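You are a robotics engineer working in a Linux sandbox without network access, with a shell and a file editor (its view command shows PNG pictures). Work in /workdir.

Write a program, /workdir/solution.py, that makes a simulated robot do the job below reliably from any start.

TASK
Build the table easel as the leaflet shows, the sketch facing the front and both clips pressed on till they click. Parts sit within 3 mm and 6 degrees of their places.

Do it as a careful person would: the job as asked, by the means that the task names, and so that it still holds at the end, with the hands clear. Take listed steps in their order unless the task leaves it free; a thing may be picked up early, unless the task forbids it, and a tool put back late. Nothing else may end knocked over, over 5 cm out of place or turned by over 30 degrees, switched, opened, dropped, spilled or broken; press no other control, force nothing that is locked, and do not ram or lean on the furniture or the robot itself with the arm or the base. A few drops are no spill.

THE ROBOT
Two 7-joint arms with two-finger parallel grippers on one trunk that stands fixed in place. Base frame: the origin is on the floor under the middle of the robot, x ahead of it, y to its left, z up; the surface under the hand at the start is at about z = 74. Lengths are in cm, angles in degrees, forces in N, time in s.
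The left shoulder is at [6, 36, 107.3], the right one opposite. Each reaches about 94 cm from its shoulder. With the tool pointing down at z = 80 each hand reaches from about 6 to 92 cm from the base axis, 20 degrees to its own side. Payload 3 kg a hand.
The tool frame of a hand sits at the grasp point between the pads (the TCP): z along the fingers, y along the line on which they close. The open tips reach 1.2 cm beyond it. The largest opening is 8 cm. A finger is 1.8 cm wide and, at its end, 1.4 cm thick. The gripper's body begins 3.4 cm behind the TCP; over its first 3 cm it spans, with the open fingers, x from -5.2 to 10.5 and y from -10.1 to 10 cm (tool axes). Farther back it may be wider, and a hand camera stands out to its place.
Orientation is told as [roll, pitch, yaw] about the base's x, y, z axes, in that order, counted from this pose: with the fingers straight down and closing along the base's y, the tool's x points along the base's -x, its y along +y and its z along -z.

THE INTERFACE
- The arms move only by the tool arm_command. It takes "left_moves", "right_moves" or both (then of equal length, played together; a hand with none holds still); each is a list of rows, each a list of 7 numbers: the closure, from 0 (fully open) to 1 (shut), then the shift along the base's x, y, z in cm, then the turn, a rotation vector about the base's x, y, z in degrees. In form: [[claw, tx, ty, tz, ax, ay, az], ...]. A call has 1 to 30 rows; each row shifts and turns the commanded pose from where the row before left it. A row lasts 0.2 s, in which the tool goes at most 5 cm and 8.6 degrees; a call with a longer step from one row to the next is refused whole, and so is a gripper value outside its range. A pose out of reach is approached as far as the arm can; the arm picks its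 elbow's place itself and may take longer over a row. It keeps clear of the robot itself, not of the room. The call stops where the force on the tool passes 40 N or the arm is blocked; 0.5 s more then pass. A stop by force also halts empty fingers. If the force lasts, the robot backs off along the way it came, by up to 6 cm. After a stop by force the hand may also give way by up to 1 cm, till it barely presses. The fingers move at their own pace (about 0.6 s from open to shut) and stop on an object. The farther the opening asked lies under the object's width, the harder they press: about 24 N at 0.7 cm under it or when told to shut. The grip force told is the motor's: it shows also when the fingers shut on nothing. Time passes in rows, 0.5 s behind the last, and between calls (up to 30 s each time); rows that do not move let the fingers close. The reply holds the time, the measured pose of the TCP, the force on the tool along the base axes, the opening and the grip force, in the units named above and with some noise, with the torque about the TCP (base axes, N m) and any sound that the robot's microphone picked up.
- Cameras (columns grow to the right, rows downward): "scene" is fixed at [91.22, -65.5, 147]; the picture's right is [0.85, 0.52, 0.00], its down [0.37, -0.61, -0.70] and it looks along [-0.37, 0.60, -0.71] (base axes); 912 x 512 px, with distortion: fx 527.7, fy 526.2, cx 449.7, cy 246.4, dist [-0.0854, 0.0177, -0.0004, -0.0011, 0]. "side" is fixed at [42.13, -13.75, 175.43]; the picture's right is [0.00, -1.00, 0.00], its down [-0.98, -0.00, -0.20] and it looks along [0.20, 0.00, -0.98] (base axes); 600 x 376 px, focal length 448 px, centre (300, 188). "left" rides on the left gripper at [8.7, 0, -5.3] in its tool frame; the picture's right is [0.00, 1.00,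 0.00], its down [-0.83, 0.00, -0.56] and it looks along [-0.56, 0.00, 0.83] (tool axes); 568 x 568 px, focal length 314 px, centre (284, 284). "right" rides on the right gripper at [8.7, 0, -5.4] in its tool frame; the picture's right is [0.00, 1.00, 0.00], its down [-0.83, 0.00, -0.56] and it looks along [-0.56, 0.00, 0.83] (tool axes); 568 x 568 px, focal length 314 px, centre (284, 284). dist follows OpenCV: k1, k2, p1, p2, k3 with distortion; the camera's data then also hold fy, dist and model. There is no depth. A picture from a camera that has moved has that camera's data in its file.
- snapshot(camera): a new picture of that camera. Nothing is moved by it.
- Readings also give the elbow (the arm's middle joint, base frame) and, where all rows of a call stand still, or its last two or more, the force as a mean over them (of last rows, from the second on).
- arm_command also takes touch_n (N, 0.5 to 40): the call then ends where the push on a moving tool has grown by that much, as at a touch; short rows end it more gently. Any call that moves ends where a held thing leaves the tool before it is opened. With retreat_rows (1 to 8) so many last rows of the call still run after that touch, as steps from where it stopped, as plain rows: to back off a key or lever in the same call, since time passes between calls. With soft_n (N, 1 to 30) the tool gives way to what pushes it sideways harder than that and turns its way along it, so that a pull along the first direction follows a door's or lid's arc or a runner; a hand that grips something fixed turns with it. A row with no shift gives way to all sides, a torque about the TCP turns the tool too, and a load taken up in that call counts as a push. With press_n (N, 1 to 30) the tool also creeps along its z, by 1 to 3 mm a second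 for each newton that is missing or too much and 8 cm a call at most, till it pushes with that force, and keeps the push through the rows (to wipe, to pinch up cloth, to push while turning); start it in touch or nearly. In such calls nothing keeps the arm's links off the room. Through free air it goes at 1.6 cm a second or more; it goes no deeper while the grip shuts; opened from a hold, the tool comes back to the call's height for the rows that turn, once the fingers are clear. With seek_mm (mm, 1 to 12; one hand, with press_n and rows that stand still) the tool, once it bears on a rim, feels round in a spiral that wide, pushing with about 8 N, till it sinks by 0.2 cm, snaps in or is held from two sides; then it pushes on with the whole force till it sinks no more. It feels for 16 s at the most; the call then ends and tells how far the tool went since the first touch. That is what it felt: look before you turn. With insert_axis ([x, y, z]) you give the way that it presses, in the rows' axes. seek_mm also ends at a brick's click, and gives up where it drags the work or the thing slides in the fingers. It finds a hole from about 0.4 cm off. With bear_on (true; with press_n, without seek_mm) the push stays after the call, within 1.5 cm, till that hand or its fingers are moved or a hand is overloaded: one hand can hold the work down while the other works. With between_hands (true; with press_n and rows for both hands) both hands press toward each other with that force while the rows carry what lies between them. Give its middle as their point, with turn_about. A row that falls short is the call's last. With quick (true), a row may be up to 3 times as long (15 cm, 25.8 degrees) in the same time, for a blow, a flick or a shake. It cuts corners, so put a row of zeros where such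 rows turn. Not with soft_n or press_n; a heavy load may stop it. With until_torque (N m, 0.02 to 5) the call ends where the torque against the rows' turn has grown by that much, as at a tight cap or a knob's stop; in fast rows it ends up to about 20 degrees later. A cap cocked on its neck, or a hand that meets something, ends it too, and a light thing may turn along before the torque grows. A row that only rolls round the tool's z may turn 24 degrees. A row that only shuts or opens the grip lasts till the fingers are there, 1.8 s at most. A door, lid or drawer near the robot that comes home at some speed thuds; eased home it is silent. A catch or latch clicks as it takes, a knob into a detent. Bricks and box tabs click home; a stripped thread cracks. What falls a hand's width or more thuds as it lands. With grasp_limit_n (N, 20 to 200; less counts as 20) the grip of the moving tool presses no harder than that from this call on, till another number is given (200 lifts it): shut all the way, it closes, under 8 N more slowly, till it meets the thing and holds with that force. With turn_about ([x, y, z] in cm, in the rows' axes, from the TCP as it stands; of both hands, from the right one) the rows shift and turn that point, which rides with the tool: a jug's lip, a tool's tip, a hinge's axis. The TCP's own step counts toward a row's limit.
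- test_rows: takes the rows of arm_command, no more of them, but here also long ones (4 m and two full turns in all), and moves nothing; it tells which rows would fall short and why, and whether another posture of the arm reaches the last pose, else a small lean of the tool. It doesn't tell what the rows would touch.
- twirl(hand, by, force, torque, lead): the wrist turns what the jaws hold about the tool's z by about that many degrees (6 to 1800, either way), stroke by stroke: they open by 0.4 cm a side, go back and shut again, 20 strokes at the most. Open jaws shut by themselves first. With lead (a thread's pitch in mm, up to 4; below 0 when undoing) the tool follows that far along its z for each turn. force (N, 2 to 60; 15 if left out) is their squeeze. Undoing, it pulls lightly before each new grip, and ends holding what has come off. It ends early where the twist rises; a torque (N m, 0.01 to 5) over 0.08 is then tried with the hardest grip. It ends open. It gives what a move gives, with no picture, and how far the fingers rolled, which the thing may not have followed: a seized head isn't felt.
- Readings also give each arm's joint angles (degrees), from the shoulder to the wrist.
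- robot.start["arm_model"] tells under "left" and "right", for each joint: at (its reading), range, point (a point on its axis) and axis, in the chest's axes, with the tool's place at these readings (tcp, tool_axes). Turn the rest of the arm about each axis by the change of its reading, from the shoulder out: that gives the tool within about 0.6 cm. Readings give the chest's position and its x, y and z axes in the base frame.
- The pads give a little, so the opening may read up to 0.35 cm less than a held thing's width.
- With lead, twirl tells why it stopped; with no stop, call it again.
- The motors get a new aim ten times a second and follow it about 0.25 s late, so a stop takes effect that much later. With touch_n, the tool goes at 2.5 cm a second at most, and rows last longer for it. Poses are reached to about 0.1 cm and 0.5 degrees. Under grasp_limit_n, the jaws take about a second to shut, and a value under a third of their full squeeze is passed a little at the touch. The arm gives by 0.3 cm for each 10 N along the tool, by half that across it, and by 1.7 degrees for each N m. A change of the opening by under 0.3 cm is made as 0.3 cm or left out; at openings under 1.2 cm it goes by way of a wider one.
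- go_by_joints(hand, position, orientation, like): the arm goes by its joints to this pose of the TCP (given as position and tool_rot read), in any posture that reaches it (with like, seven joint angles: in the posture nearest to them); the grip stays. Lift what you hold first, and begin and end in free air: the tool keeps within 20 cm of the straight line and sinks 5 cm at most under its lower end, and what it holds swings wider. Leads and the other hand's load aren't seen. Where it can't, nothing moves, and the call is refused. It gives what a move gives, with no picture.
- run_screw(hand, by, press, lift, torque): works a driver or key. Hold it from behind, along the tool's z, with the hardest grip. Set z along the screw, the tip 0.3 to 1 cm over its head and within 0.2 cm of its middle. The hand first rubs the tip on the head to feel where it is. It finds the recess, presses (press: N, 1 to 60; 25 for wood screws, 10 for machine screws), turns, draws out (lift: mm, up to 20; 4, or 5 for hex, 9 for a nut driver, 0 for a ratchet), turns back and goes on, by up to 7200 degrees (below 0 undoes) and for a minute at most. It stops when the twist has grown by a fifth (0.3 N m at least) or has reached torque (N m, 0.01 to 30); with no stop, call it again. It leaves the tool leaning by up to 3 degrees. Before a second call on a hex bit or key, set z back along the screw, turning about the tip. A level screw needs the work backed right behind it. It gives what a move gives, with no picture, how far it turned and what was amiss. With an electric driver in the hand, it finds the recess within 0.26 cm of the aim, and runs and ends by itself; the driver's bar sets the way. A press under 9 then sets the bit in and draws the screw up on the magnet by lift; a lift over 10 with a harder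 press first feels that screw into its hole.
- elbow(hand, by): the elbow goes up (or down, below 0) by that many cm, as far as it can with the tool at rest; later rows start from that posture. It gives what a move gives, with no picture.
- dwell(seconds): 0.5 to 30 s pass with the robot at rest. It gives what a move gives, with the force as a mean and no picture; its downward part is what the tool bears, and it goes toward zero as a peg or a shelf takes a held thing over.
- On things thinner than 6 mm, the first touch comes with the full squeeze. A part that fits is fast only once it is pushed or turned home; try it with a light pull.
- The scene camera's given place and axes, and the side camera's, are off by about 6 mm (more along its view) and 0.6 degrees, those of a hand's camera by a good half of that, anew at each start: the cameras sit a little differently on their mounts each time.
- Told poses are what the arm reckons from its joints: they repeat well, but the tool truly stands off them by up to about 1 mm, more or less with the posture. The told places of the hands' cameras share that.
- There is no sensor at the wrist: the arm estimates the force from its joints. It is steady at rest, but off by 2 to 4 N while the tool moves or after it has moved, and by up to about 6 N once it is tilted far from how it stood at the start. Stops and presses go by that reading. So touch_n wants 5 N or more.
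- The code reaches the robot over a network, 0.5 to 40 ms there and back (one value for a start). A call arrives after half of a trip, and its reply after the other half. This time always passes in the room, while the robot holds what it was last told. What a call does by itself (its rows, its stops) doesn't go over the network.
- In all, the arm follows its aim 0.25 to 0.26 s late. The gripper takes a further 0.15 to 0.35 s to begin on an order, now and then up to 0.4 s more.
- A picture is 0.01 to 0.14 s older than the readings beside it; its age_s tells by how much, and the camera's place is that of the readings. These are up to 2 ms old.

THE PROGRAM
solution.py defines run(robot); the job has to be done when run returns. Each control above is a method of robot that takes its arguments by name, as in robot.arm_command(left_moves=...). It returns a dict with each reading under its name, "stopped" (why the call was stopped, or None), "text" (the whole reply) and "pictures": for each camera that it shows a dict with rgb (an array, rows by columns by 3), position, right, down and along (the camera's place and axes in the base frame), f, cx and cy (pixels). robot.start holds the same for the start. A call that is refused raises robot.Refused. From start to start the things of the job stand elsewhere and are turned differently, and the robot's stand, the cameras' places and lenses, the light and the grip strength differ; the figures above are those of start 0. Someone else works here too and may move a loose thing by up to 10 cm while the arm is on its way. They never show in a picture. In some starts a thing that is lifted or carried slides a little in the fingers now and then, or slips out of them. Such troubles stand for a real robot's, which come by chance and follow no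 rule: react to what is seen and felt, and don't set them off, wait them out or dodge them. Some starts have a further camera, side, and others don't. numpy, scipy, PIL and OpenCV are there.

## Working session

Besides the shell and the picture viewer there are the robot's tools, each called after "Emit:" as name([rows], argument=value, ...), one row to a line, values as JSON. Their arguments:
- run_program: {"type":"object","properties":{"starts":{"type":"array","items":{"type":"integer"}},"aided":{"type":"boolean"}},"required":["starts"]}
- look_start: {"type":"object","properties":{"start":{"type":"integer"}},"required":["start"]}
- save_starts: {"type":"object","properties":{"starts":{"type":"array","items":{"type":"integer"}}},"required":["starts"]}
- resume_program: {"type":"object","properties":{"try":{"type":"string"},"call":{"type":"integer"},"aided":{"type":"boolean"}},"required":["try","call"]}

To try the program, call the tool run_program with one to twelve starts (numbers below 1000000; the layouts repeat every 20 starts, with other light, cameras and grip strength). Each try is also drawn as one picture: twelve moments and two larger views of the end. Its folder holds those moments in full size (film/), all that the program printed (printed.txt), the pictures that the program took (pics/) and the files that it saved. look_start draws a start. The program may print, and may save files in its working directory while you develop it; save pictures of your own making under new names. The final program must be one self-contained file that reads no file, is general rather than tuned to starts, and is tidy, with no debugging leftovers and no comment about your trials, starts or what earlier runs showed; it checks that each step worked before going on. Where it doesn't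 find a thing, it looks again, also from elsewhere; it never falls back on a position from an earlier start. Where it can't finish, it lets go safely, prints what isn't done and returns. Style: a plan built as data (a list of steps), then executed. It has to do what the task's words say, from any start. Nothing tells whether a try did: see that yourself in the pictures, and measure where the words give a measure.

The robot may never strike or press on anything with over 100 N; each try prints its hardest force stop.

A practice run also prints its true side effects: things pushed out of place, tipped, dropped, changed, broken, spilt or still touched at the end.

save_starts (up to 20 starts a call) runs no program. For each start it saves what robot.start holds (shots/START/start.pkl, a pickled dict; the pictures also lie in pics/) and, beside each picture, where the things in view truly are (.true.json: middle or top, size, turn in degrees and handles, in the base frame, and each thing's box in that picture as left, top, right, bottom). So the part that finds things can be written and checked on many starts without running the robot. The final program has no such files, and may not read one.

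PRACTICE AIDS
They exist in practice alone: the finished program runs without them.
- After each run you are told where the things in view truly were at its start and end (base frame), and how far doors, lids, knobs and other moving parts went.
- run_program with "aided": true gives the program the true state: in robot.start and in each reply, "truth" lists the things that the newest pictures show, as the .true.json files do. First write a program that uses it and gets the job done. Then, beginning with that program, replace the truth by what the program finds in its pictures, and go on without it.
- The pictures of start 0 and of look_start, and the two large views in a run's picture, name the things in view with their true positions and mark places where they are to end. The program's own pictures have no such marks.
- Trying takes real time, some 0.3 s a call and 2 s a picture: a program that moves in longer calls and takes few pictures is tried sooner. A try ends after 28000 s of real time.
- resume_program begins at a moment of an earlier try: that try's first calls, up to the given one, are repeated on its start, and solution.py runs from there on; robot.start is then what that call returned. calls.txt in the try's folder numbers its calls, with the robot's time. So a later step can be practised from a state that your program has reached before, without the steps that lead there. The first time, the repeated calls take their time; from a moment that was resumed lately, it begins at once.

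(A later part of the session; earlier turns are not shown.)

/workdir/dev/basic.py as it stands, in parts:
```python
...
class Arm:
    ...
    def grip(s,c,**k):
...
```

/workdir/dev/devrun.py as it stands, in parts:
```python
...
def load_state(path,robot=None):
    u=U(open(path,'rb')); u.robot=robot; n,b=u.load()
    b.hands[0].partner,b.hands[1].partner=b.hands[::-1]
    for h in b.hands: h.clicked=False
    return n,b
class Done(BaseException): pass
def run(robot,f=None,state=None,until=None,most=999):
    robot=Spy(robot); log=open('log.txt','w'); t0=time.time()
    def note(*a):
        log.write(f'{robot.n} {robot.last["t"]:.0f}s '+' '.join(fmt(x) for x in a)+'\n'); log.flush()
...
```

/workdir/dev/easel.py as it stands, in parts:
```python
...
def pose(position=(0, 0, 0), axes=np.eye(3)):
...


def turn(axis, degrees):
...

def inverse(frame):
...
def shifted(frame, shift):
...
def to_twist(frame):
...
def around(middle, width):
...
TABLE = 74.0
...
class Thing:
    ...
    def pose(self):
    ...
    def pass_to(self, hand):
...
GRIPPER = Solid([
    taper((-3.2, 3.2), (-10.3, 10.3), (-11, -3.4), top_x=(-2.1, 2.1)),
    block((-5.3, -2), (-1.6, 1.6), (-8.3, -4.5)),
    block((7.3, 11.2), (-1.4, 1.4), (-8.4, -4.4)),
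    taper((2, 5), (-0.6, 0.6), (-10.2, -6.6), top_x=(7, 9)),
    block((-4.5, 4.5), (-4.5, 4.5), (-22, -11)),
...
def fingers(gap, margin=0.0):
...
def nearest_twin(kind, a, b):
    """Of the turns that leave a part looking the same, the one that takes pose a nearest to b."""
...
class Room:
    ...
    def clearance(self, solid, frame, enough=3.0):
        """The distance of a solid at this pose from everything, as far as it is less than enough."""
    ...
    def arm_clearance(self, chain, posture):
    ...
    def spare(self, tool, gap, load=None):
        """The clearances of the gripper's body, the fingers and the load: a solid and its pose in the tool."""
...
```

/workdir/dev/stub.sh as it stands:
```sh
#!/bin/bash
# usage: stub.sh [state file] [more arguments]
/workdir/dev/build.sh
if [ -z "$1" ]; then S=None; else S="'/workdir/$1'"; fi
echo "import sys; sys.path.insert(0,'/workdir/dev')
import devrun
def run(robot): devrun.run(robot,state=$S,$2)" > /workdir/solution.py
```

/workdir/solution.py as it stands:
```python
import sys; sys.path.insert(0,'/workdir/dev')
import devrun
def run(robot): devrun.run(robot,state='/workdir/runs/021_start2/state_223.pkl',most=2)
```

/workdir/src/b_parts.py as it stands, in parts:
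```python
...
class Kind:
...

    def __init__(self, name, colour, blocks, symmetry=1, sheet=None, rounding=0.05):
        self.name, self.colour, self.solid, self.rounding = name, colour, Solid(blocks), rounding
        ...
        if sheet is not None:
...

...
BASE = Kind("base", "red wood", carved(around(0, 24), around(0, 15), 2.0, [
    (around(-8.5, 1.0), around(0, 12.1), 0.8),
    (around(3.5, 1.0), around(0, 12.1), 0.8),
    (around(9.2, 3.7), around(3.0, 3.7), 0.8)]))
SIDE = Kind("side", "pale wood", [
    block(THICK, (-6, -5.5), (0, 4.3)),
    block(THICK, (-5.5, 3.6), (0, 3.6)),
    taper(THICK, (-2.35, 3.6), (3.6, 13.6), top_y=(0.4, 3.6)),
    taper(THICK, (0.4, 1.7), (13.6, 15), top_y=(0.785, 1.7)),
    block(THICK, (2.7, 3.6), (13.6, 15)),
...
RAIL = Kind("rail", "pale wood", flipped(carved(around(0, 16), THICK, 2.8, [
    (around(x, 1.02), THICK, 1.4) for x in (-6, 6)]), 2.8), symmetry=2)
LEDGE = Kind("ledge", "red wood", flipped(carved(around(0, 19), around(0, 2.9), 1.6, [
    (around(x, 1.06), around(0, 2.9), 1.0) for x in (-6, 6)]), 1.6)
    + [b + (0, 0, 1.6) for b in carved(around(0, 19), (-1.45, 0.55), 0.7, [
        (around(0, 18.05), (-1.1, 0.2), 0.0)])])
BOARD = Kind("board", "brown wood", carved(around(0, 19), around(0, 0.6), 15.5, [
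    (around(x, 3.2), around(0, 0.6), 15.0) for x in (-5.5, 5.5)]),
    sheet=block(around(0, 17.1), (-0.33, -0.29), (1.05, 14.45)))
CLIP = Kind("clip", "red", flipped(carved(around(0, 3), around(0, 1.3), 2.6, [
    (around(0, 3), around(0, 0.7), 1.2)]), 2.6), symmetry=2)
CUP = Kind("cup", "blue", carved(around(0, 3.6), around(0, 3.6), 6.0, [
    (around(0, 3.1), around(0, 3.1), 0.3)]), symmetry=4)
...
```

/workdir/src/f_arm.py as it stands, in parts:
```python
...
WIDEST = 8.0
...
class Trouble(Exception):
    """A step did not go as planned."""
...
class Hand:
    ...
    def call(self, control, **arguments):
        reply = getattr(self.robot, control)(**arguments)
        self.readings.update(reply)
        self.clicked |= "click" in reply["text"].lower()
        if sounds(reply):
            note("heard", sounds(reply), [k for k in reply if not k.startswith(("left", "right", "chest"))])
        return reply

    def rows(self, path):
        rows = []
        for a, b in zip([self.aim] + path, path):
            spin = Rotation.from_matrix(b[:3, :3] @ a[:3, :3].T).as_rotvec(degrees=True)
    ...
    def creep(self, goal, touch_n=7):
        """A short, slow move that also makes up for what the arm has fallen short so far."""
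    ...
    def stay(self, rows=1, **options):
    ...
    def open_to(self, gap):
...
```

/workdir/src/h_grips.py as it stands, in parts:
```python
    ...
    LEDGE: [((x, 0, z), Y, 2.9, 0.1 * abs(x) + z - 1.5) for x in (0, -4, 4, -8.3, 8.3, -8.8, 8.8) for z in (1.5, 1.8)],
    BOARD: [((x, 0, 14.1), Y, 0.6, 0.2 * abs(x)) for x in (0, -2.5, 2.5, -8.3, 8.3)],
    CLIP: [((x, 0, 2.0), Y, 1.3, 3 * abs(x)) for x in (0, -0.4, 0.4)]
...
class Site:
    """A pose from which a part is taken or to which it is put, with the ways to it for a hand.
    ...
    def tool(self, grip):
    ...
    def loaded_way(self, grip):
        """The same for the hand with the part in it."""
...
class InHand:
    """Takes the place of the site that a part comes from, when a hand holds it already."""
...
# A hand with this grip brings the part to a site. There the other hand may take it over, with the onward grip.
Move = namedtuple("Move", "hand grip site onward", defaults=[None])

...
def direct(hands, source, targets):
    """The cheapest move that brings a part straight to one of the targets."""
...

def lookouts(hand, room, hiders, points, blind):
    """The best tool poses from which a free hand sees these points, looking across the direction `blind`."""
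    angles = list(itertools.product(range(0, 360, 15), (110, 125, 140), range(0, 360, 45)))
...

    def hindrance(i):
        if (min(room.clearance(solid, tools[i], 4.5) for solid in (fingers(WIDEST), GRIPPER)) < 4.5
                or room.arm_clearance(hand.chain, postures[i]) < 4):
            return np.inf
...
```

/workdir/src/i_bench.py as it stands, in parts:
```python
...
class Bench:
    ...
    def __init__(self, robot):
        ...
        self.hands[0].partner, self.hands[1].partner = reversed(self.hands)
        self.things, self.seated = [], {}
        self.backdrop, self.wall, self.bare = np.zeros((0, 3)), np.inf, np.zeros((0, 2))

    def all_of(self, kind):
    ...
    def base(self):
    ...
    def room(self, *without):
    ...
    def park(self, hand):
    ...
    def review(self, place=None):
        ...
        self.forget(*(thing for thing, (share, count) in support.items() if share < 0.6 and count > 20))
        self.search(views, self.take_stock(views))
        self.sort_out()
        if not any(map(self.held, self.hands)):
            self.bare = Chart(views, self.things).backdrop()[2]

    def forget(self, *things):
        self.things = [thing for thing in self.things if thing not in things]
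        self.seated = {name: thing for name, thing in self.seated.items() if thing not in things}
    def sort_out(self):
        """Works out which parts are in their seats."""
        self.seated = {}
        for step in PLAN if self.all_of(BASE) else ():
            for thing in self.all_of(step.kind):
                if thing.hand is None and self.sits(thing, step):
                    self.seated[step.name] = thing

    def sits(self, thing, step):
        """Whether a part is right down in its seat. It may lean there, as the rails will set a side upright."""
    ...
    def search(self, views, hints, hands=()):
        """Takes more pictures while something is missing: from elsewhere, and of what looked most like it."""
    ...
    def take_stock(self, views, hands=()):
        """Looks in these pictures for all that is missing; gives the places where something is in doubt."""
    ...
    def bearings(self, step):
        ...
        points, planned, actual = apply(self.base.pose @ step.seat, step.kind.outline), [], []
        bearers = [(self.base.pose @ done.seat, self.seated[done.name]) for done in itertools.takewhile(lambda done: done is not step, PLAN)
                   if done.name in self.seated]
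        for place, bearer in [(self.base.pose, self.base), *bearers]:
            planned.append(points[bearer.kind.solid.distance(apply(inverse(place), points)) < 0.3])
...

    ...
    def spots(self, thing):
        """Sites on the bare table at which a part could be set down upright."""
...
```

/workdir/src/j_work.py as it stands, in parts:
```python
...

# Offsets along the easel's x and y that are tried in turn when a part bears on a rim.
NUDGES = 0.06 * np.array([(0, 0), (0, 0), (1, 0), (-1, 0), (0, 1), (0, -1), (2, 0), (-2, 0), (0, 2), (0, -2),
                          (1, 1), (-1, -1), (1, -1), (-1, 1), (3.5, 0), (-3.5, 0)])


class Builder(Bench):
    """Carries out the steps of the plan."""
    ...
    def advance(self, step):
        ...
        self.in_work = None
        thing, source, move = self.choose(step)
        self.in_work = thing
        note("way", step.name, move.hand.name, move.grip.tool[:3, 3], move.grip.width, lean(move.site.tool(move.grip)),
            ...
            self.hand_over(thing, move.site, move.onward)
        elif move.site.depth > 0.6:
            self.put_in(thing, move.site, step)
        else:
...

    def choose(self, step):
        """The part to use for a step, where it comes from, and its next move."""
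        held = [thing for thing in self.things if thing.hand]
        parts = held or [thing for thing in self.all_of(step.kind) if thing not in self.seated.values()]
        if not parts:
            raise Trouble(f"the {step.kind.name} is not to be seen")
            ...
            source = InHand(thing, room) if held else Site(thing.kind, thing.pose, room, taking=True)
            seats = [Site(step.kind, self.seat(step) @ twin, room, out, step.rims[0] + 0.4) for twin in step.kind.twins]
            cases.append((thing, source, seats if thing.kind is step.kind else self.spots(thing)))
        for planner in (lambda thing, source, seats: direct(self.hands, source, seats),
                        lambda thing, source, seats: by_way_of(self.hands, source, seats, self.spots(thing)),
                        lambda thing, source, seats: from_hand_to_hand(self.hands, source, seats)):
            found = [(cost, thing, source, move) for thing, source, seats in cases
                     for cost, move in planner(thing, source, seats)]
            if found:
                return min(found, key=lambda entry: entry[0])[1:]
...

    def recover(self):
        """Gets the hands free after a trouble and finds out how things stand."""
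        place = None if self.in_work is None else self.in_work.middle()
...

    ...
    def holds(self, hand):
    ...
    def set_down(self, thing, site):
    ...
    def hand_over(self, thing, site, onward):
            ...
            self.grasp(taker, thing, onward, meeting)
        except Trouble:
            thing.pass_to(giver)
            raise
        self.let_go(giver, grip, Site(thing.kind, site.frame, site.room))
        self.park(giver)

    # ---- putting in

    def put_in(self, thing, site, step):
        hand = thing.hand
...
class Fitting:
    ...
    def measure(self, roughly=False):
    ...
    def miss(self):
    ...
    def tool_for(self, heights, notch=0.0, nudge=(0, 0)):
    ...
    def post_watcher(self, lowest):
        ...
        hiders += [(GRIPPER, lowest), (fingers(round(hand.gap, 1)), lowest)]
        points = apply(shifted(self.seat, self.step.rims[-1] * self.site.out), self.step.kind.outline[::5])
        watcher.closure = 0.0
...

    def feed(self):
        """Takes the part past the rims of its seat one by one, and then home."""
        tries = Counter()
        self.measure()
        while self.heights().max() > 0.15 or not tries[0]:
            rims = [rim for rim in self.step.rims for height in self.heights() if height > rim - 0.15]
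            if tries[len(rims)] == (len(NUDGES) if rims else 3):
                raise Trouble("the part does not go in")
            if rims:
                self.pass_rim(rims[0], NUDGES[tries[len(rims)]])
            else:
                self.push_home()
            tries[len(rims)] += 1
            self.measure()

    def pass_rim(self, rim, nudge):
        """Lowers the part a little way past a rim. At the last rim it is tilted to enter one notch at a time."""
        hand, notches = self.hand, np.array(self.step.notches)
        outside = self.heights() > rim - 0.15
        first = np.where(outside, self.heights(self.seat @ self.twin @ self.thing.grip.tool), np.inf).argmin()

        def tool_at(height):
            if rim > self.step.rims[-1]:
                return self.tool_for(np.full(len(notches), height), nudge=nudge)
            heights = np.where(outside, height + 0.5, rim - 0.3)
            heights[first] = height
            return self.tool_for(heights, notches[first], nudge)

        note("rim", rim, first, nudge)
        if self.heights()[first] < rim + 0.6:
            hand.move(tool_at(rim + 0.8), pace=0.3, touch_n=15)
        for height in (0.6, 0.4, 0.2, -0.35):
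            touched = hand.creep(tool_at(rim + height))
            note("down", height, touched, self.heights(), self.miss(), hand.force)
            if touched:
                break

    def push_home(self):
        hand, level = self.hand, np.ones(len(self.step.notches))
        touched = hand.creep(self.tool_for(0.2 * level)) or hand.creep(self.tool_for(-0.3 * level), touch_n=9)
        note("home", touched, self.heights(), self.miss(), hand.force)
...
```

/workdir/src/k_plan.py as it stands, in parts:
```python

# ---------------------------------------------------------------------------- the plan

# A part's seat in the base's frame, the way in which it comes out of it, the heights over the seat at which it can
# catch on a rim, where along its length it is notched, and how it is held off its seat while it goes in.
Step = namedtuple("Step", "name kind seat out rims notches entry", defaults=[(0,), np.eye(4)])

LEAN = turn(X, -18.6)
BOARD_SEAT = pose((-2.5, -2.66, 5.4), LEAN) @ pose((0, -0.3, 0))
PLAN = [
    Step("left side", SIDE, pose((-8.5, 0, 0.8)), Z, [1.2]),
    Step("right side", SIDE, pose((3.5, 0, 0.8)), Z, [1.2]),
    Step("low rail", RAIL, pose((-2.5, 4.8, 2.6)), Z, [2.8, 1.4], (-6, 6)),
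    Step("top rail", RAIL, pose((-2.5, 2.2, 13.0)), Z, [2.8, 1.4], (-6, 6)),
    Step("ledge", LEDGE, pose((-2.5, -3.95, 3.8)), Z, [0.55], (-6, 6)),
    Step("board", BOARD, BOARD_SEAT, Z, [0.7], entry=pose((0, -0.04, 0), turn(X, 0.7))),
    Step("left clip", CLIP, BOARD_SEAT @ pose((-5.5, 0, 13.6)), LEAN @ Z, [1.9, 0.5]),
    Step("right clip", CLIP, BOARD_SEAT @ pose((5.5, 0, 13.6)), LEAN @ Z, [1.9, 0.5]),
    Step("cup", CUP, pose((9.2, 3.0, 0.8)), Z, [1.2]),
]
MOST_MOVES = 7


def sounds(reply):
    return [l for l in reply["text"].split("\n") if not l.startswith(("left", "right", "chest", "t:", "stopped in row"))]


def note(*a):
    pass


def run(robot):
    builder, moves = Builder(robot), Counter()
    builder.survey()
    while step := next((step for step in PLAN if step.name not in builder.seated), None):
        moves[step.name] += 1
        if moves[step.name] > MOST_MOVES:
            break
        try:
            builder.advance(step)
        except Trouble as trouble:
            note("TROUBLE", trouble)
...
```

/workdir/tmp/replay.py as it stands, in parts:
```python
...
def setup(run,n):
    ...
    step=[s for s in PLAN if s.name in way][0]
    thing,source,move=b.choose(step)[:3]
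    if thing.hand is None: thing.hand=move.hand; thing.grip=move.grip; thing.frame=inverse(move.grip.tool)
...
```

View /workdir/runs/021_start17/film.png

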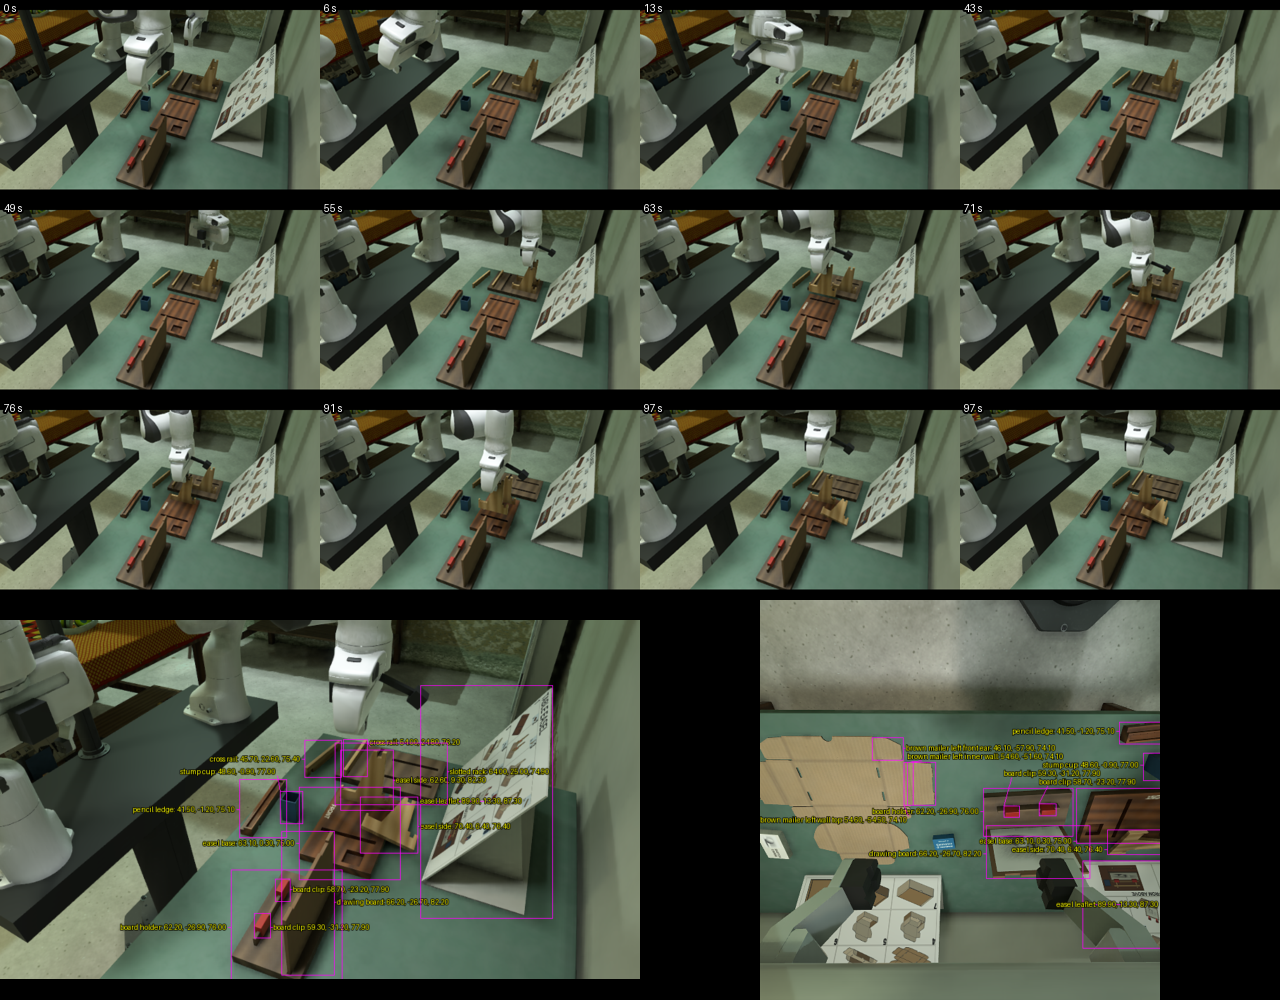

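```bash
cd /workdir; cp -r src tmp/src_v3; python3 - <<'E'
def sub(f,a,b,n=1):
    s=open(f).read(); assert s.count(a)>=1,(f,a); open(f,'w').write(s.replace(a,b) if n==0 else s.replace(a,b,n))
B='src/b_parts.py'
sub(B,'rounding=0.05):','rounding=0.04):')
sub(B,'(around(9.2, 3.7), around(3.0, 3.7), 0.8)]))','(around(9.2, 3.7), around(3.0, 3.7), 0.8)]), rounding=0.1)')
sub(B,'(1.05, 14.45)))','(1.5, 14.45)), rounding=0.02)')
sub(B,'1.2)]), 2.6), symmetry=2)','1.2)]), 2.6), symmetry=2, rounding=0.12)')
F='src/f_arm.py'
sub(F,'''        reply = getattr(self.robot, control)(**arguments)
        self.readings.update(reply)
        self.clicked |= "click" in reply["text"].lower()
        if sounds(reply):
            note("heard", sounds(reply), [k for k in reply if not k.startswith(("left", "right", "chest"))])
        return reply
''','''        try:
            reply = getattr(self.robot, control)(**arguments)
        except self.robot.Refused as refusal:
            raise Trouble(f"the robot refused a call: {refusal}") from refusal
        self.readings.update(reply)
        self.clicked |= any(sound in str(reply.get("heard")) for sound in ("snap", "click"))
        if "heard" in reply:
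            note("heard", reply["heard"])
        return reply
''')
H='src/h_grips.py'
sub(H,'''    BOARD: [((x, 0, 14.1), Y, 0.6, 0.2 * abs(x)) for x in (0, -2.5, 2.5, -8.3, 8.3)],''',
'''    BOARD: [((x, 0, z), Y, 0.6, 0.2 * abs(x) + z - 13.3) for x in (0, -2.5, 2.5, -8.3, 8.3) for z in (13.3, 14.1)],''')
sub(H,'''Move = namedtuple("Move", "hand grip site onward", defaults=[None])''','''Move = namedtuple("Move", "hand grip site onward", defaults=[None])''')
sub(H,'''def lookouts(hand, room, hiders, points, blind):
    """The best tool poses from which a free hand sees these points, looking across the direction `blind`."""''',
'''def lookouts(hand, room, hiders, points, blind):
    """The best tool poses from which a free hand sees these points, looking across the direction `blind`."""''')
sub(H,'''        if (min(room.clearance(solid, tools[i], 4.5) for solid in (fingers(WIDEST), GRIPPER)) < 4.5
                or room.arm_clearance(hand.chain, postures[i]) < 4):''','''        if room.spare(tools[i], WIDEST).min() < 3 or room.arm_clearance(hand.chain, postures[i]) < 3.5:''')
I='src/i_bench.py'
sub(I,'''        self.things, self.seated = [], {}
''','''        self.things, self.seated, self.pressed_on = [], {}, set()
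''')
sub(I,'''        self.seated = {}
        for step in PLAN if self.all_of(BASE) else ():
            for thing in self.all_of(step.kind):
                if thing.hand is None and self.sits(thing, step):
                    self.seated[step.name] = thing
''','''        self.seated = {}
        for step in PLAN if self.all_of(BASE) else ():
            for thing in self.all_of(step.kind):
                if thing.hand is None and self.sits(thing, step) and (not step.press or step.name in self.pressed_on):
                    self.seated[step.name] = thing
''')
sub(I,'''        bearers = [(self.base.pose @ done.seat, self.seated[done.name]) for done in itertools.takewhile(lambda done: done is not step, PLAN)
                   if done.name in self.seated]
''','''        earlier = itertools.takewhile(lambda other: other is not step, PLAN)
        bearers = [(self.base.pose @ done.seat, self.seated[done.name]) for done in earlier if done.name in self.seated]
''')
J='src/j_work.py'
sub(J,'''# Offsets along the easel's x and y that are tried in turn when a part bears on a rim.
NUDGES = 0.06 * np.array([(0, 0), (0, 0), (1, 0), (-1, 0), (0, 1), (0, -1), (2, 0), (-2, 0), (0, 2), (0, -2),
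                          (1, 1), (-1, -1), (1, -1), (-1, 1), (3.5, 0), (-3.5, 0)])
''','''# Offsets along the easel's x and y that are tried in turn when a part bears on a rim, in steps of its play there.
NUDGES = np.array([(0, 0), (0, 0), (1, 0.3), (-1, -0.3), (-0.3, 1), (0.3, -1), (2, -0.5), (-2, 0.5), (0.5, 2), (-0.5, -2),
                   (1.3, 1.3), (-1.3, -1.3), (1.3, -1.3), (-1.3, 1.3), (3.3, 0), (-3.3, 0)])
''')
sub(J,'''        elif move.site.depth > 0.6:
            self.put_in(thing, move.site, step)''','''        elif move.site in seats:
            self.put_in(thing, move.site, step)''')
sub(J,'''        thing, source, move = self.choose(step)
        self.in_work''','''        thing, source, seats, move = self.choose(step)
        self.in_work''')
sub(J,'''        """The part to use for a step, where it comes from, and its next move."""
        held = [thing for thing in self.things if thing.hand]
        parts = held or [thing for thing in self.all_of(step.kind) if thing not in self.seated.values()]
''','''        """The part to use for a step, where it comes from, its seats, and its next move."""
        held = [thing for thing in self.things if thing.hand]
        if held and held[0].kind is not step.kind:
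            return held[0], None, [], self.move_aside(held[0])
        parts = held or [thing for thing in self.all_of(step.kind) if thing not in self.seated.values()]
''')
sub(J,'''            seats = [Site(step.kind, self.seat(step) @ twin, room, out, step.rims[0] + 0.4) for twin in step.kind.twins]
            cases.append((thing, source, seats if thing.kind is step.kind else self.spots(thing)))
''','''            seats = [Site(step.kind, self.seat(step) @ twin, room, out, max(step.rims) + 0.5) for twin in step.kind.twins]
            cases.append((thing, source, seats))
''')
sub(J,'''            found = [(cost, thing, source, move) for thing, source, seats in cases
                     for cost, move in planner(thing, source, seats)]
''','''            found = [(cost, *case, move) for case in cases for cost, move in planner(*case)]
''')
sub(J,'''    def recover(self):
''','''    def move_aside(self, thing):
        """The move that brings a part in a hand to a free spot on the table."""
        found = direct(self.hands, InHand(thing, self.room(thing)), self.spots(thing))
        if not found:
            raise Trouble(f"there is no place to set the {thing.kind.name} down")
        return found[0][1]

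    def finish(self):
        """Sets down what is still held and takes the hands clear."""
        for thing in [thing for thing in self.things if thing.hand]:
            hand = thing.hand
            with contextlib.suppress(Trouble):
                self.set_down(thing, self.move_aside(thing).site)
            if thing.hand:
                with contextlib.suppress(Trouble):
                    hand.move(shifted(hand.tool, (TABLE - hand.tool[2, 3]) * Z), pace=0.5, touch_n=6)
                hand.open_to(thing.grip.width + 1.5)
                self.forget(thing)
                hand.move(hand.tool @ pose(-8 * Z), pace=1, touch_n=15)
        for hand in self.hands:
            with contextlib.suppress(Trouble):
                self.park(hand)

    def recover(self):
''')
sub(J,'''        except Trouble:
            if self.holds(hand):
                hand.move(*site.loaded_way(grip)[1], pace=0.6, touch_n=20)
            raise
        thing.pass_to(None)
''','''        except Trouble:
            if not (step.press and hand.clicked):
                if self.holds(hand):
                    hand.move(*site.loaded_way(grip)[1], pace=0.6, touch_n=20)
                raise
        if step.press:
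            self.pressed_on.add(step.name)
        thing.pass_to(None)
''')
sub(J,'self.step.rims[-1] * self.site.out','min(self.step.rims) * self.site.out')
s=open(J).read(); s=s[:s.index('    def feed(self):')]
s+='''    def feed(self):
        """Takes the part past the rims of its seat one by one, and then home."""
        step, tries = self.step, Counter()
        self.hand.clicked = False
        while not (step.press and self.hand.clicked):
            self.measure()
            ahead = [rim for rim in step.rims for height in self.heights() if height > rim - 0.15]
            if tries[0] and self.heights().max() < 0.15 and not step.press:
                break
            if tries[len(ahead)] == (len(NUDGES) if ahead else 4):
                raise Trouble("the part does not go in")
            if ahead:
                self.pass_rim(max(ahead), NUDGES[tries[len(ahead)]] * step.rims[max(ahead)])
            else:
                self.push_home()
            tries[len(ahead)] += 1

    def pass_rim(self, rim, nudge):
        """Lowers the part a little way past a rim. At the last rim it is tilted to enter one notch at a time."""
        hand, notches = self.hand, np.array(self.step.notches)
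        outside = self.heights() > rim - 0.15
        first = np.where(outside, self.heights(self.seat @ self.twin @ self.thing.grip.tool), np.inf).argmin()

        def tool_at(height):
            if rim > min(self.step.rims):
                return self.tool_for(np.full(len(notches), height), nudge=nudge)
            heights = np.where(outside, height + 0.5, rim - 0.35)
            heights[first] = height
            return self.tool_for(heights, notches[first], nudge)

        note("rim", rim, first, nudge)
        if self.heights()[first] < rim + 0.6:
            hand.move(tool_at(rim + 0.8), pace=0.3, touch_n=15)
        for height in (0.6, 0.4, 0.2, -0.35):
            touched = hand.creep(tool_at(rim + height))
            if touched:
                break
        note("down", height, touched, self.heights(), self.miss(), hand.force)

    def push_home(self):
        """Takes the part right down. A rail or the ledge brings the sides upright on the way."""
        hand, level = self.hand, np.ones(len(self.step.notches))
        planned = inverse(self.seat) @ self.builder.base.pose @ self.step.seat
        sway = planned[0, 3] * (len(level) > 1), 0
        touched = hand.creep(self.tool_for(0.25 * level, nudge=sway)) or hand.creep(self.tool_for(-0.25 * level, nudge=sway), touch_n=9)
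        note("home", touched, self.heights(), self.miss(), hand.force, sway)
        for force in self.step.press:
            if not hand.clicked:
                hand.stay(12, press_n=force, insert_axis=[float(v) for v in -self.site.out])
                note("pressed", force, hand.clicked, self.heights(), self.miss(), hand.force)
        if self.step.press and not hand.clicked:
            hand.move(self.tool_for((min(self.step.rims) + 0.6) * level), pace=0.3, touch_n=15)
'''
open(J,'w').write(s)
open('src/k_plan.py','w').write('''

# ---------------------------------------------------------------------------- the plan

# seat: the part's pose in the base's frame; out: the way in which it comes out of it;
# rims: the heights over the seat at which it can catch, each with the play that it has there along x and y;
# notches: where along its length it bears; entry: how it is held off its seat while it goes in;
# press: the forces that are tried in turn till it clicks.
Step = namedtuple("Step", "name kind seat rims notches out entry press", defaults=[(0,), Z, np.eye(4), ()])

LEAN = turn(X, -18.6)
BOARD_SEAT = pose((-2.5, -2.66, 5.4), LEAN) @ pose((0, -0.3, 0))
SOCKET_RIMS = {1.2: (0.06, 0.06)}
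RAIL_RIMS = {2.8: (0.07, 0.04), 1.4: (0.06, 0.06)}
CLIP_RIMS = {1.4: (0.03, 0.07), 0.5: (0.13, 0)}
PLAN = [
    Step("left side", SIDE, pose((-8.5, 0, 0.8)), SOCKET_RIMS),
    Step("right side", SIDE, pose((3.5, 0, 0.8)), SOCKET_RIMS),
    Step("low rail", RAIL, pose((-2.5, 4.8, 2.6)), RAIL_RIMS, (-6, 6)),
    Step("top rail", RAIL, pose((-2.5, 2.2, 13.0)), RAIL_RIMS, (-6, 6)),
    Step("ledge", LEDGE, pose((-2.5, -3.95, 3.8)), {0.6: (0.08, 0.08)}, (-6, 6)),
    Step("board", BOARD, BOARD_SEAT, {0.7: (0, 0.1)}, entry=pose((0, -0.04, 0), turn(X, 0.7))),
    Step("left clip", CLIP, BOARD_SEAT @ pose((-5.5, 0, 13.6)), CLIP_RIMS, out=LEAN @ Z, press=(18, 30)),
    Step("right clip", CLIP, BOARD_SEAT @ pose((5.5, 0, 13.6)), CLIP_RIMS, out=LEAN @ Z, press=(18, 30)),
    Step("cup", CUP, pose((9.2, 3.0, 0.8)), SOCKET_RIMS),
]
MOST_MOVES = 8


def note(*a):
    pass


def run(robot):
    builder, moves = Builder(robot), Counter()

    def undone():
        return [step for step in PLAN if step.name not in builder.seated]

    def attempt(work, *arguments):
        try:
            work(*arguments)
        except Trouble as trouble:
            print(f"Looking again, because {trouble}.")
            note("TROUBLE", trouble)
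            with contextlib.suppress(Trouble):
                builder.recover()

    attempt(builder.survey)
    while undone() and moves[undone()[0].name] < MOST_MOVES:
        moves[undone()[0].name] += 1
        attempt(builder.advance, undone()[0])
        if not undone():
            attempt(builder.review)
    builder.finish()
    print("Not done: " + ", ".join(step.name for step in undone()) if undone() else "The easel is built.")
''')
sub(I,'''        self.search(views, self.take_stock(views))
        self.sort_out()
''','''        self.search(views, self.take_stock(views))
        self.sort_out()
        for step in PLAN:
            if step.name in self.seated:
                thing, seat = self.seated[step.name], self.base.pose @ step.seat
                note("  seated", step.name, to_twist(inverse(seat) @ thing.pose @ nearest_twin(step.kind, thing.pose, seat)) * (1, 1, 1, 57.3, 57.3, 57.3))
''')
sub('dev/devrun.py','''    for h in b.hands: h.clicked=False
''','''    for h in b.hands: h.clicked=False
    b.__dict__.setdefault('pressed_on',set())
''')
sub('dev/devrun.py','''    def note(*a):''','''    easel.print=lambda *a:note('PRINT',*a)
    def note(*a):''')
sub('dev/devrun.py','''    easel.print=lambda *a:note('PRINT',*a)
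''','''    easel.print=lambda *a:(note('PRINT',*a),a[0].startswith('Look') or print(*a))
''')
sub('tmp/replay.py','thing,source,move=b.choose(step)[:3]','thing,source,_,move=b.choose(step)')
E
grep -n "rims" src/*.py | cut -c1-150; dev/stub.sh; cat tmp/t6.py; cat tmp/brief.sh
```

```text
src/j_work.py:46:            seats = [Site(step.kind, self.seat(step) @ twin, room, out, max(step.rims) + 0.5) for twin in step.kind.twins]
src/j_work.py:266:        points = apply(shifted(self.seat, min(self.step.rims) * self.site.out), self.step.kind.outline[::5])
src/j_work.py:277:        """Takes the part past the rims of its seat one by one, and then home."""
src/j_work.py:282:            ahead = [rim for rim in step.rims for height in self.heights() if height > rim - 0.15]
src/j_work.py:288:                self.pass_rim(max(ahead), NUDGES[tries[len(ahead)]] * step.rims[max(ahead)])
src/j_work.py:300:            if rim > min(self.step.rims):
src/j_work.py:327:            hand.move(self.tool_for((min(self.step.rims) + 0.6) * level), pace=0.3, touch_n=15)
src/k_plan.py:6:# rims: the heights over the seat at which it can catch, each with the play that it has there along x and y;
src/k_plan.py:9:Step = namedtuple("Step", "name kind seat rims notches out entry press", defaults=[(0,), Z, np.eye(4), ()])
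import sys; sys.path.insert(0,'/workdir/tmp')
from t2 import *
def builder(s):
    st,T,P,wall=layout(s); b=Builder.__new__(Builder); b.hands=[H0(st,n) for n in('left','right')]
    b.things=T; b.seated={}; b.backdrop=P; b.wall=wall
    B=pickle.load(open('/workdir/tmp/back.pkl','rb'))
    if 1:
        c=np.array(list(itertools.product(np.arange(36,min(P[:,0].min(),wall-15),CELL),np.arange(-40,38,CELL))))
        d=cKDTree(np.vstack([apply(t.pose,t.kind.skin)[:,:2] for t in T])).query(c)[0]; b.bare=c[d>0.8]
    return b
def walk(b,steps=PLAN):
    out=[]
    for step in steps:
        for k in range(4):
            t0=time.time()
            try: thing,source,move=b.choose(step)
            except Trouble as e:
                out.append(f'[{step.name} FAIL]'); thing=[t for t in b.all_of(step.kind) if t not in b.seated.values()][0]; thing.hand=None; thing.frame=b.base.pose@step.seat; b.seated[step.name]=thing; break
            g=move.grip; h=move.hand
            d=f"{h.name[0]}{g.tool[0,3]:g},{g.tool[2,3]:g}/w{g.width:g}/{lean(source.tool(g)) if isinstance(source,Site) else -1:.0f}>{lean(move.site.tool(g)):.0f}"
            if time.time()-t0>4: d+=f'({time.time()-t0:.0f}s)'
            if move.onward:
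                o=b.other(h); out.append(d+f' HAND{move.site.frame[:3,3].round()}'); o.tool=move.site.tool(move.onward); thing.hand=o; thing.grip=move.onward; thing.frame=inverse(move.onward.tool)
            else:
                thing.hand=None; thing.frame=move.site.frame
                if move.site.depth==step.depth: b.seated[step.name]=thing; out.append(d); break
                out.append(d+f' TABLE{move.site.frame[:2,3].round()}')
    return out
if __name__=='__main__':
    for s in map(int,sys.argv[1:]): print(s,*walk(builder(s)),sep=' | ',flush=True)
#!/bin/bash
# usage: brief.sh NNN
for d in /workdir/runs/$1_start*; do echo "--- $(basename $d)"; python3 - $d/log.txt <<'P'
import sys,re
out=[];cur=None
for l in open(sys.argv[1]):
    w=l.split()
    if len(w)<3 or not w[0].isdigit():
        if re.match(r'\S*(Error|Trouble|Refused)',l): out.append('EXC '+l.strip()[:150])
        continue
    if w[2]=='====': out.append('| '+w[0]+':'+''.join(x[0] for x in w[3:-1])+w[-1][:5])
    elif w[2]=='down': out.append('d'+l.split('[')[1].split()[2])
    elif w[2]=='pressed': out.append('p'+l.split('[')[1].split()[2])
    elif w[2]=='TROUBLE': out.append('!'+w[0]+'<'+' '.join(w[3:]).replace('stopped in row','row').replace('; the commanded pose is now the measured one','')[:60]+'>')
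    elif w[2]=='heard': out.append('~'+l.split('heard',1)[1].split(')')[0][2:40].strip())
    elif w[2]=='real': out.append('END '+w[1]+' real '+w[3])
print(' '.join(out))
P
done
```

```bash
cd /workdir && ls && ls src dev tmp | head -120 && wc -l src/*.py && cat dev/stub.sh dev/build.sh dev/devrun.py && cat solution.py
```

```text
dev
pics
runs
shots
solution.py
src
start0
tmp
dev:
__pycache__
ba.py
basic.py
build.sh
devrun.py
dims.py
easel.py
exp1.py
exp2.py
exp3.py
exp4.py
rect.py
sheet.py
spy.py
stub.sh
tools.py

src:
a_geometry.py
b_parts.py
c_view.py
d_fit.py
e_find.py
f_arm.py
g_room.py
h_grips.py
i_bench.py
j_work.py
k_plan.py

tmp:
a.png
b.png
ba.pkl
back.pkl
brief.sh
cal.pkl
cal.py
cal2.pkl
calls.py
col.pkl
col.py
d1.py
m.py
mont.py
o1.txt
o2.txt
ortho.py
ov.py
overview.py
pics.py
replay.py
side0.png
side1.png
src_v1
src_v2
src_v3
t1.py
t10.py
t11.py
t12.py
t13.py
t2.py
t3.py
t4.py
t5.py
t6.py
t7.py
t8.py
t9.py
  191 src/a_geometry.py
   63 src/b_parts.py
  132 src/c_view.py
  254 src/d_fit.py
  157 src/e_find.py
  175 src/f_arm.py
  104 src/g_room.py
  263 src/h_grips.py
  265 src/i_bench.py
  327 src/j_work.py
   56 src/k_plan.py
 1987 total
#!/bin/bash
# usage: stub.sh [state file] [more arguments]
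/workdir/dev/build.sh
if [ -z "$1" ]; then S=None; else S="'/workdir/$1'"; fi
echo "import sys; sys.path.insert(0,'/workdir/dev')
import devrun
def run(robot): devrun.run(robot,state=$S,$2)" > /workdir/solution.py
#!/bin/bash
cat /workdir/src/[a-z]_*.py > /workdir/dev/easel.py
import sys,time,traceback,pickle,glob; sys.path.insert(0,'/workdir/dev')
import easel, numpy as np
from spy import Spy
def fmt(a):
    if isinstance(a,np.ndarray): return '['+' '.join(fmt(x) for x in a)+']'
    if isinstance(a,(float,np.floating)):
        s=f'{a:.2f}'.rstrip('0').rstrip('.'); return '0' if s in('-0','') else s
    if isinstance(a,(tuple,list)): return '('+' '.join(fmt(x) for x in a)+')'
    return str(a)
KINDS={k.name:k for k in easel.KIT}
class P(pickle.Pickler):
    def persistent_id(s,o):
        if isinstance(o,easel.Kind): return o.name
        if isinstance(o,Spy): return 'robot'
        if isinstance(o,easel.View): return 'none'
class U(pickle.Unpickler):
    def persistent_load(s,p): return s.robot if p=='robot' else None if p=='none' else KINDS[p]
def load_state(path,robot=None):
    u=U(open(path,'rb')); u.robot=robot; n,b=u.load()
    b.hands[0].partner,b.hands[1].partner=b.hands[::-1]
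    for h in b.hands: h.clicked=False
    b.__dict__.setdefault('pressed_on',set())
    return n,b
class Done(BaseException): pass
def run(robot,f=None,state=None,until=None,most=999):
    robot=Spy(robot); log=open('log.txt','w'); t0=time.time()
    easel.print=lambda *a:(note('PRINT',*a),a[0].startswith('Look') or print(*a))
    def note(*a):
        log.write(f'{robot.n} {robot.last["t"]:.0f}s '+' '.join(fmt(x) for x in a)+'\n'); log.flush()
    easel.note=note
    do=easel.Builder.advance; count=[]
    def logged(self,step,*a):
        self.hands[0].readings.pop('pictures',None)
        count.append(1)
        if step.name==until or len(count)>most: raise Done
        note('====',step.name); P(open(f'state_{robot.n}.pkl','wb')).dump((robot.n,self)); robot.builder=self
        return do(self,step,*a)
    easel.Builder.advance=logged
    if state:
        robot.n,b=load_state(state,robot)
        robot.last.update(b.hands[0].readings)
        for t in b.things: t.frame=easel.rigid(t.frame)
        def init(self,r): self.__dict__.update(b.__dict__)
        easel.Builder.__init__=init
        survey=easel.Builder.survey; first=[1]
        easel.Builder.survey=lambda self,*a:(first.pop() if first else survey(self,*a))
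    try: (f or easel.run)(robot)
    except Done: pass
    except Exception: note(traceback.format_exc()); print(traceback.format_exc()[-300:])
    finally:
        note('real',time.time()-t0); robot.save()
import sys; sys.path.insert(0,'/workdir/dev')
import devrun
def run(robot): devrun.run(robot,state=None,)
```

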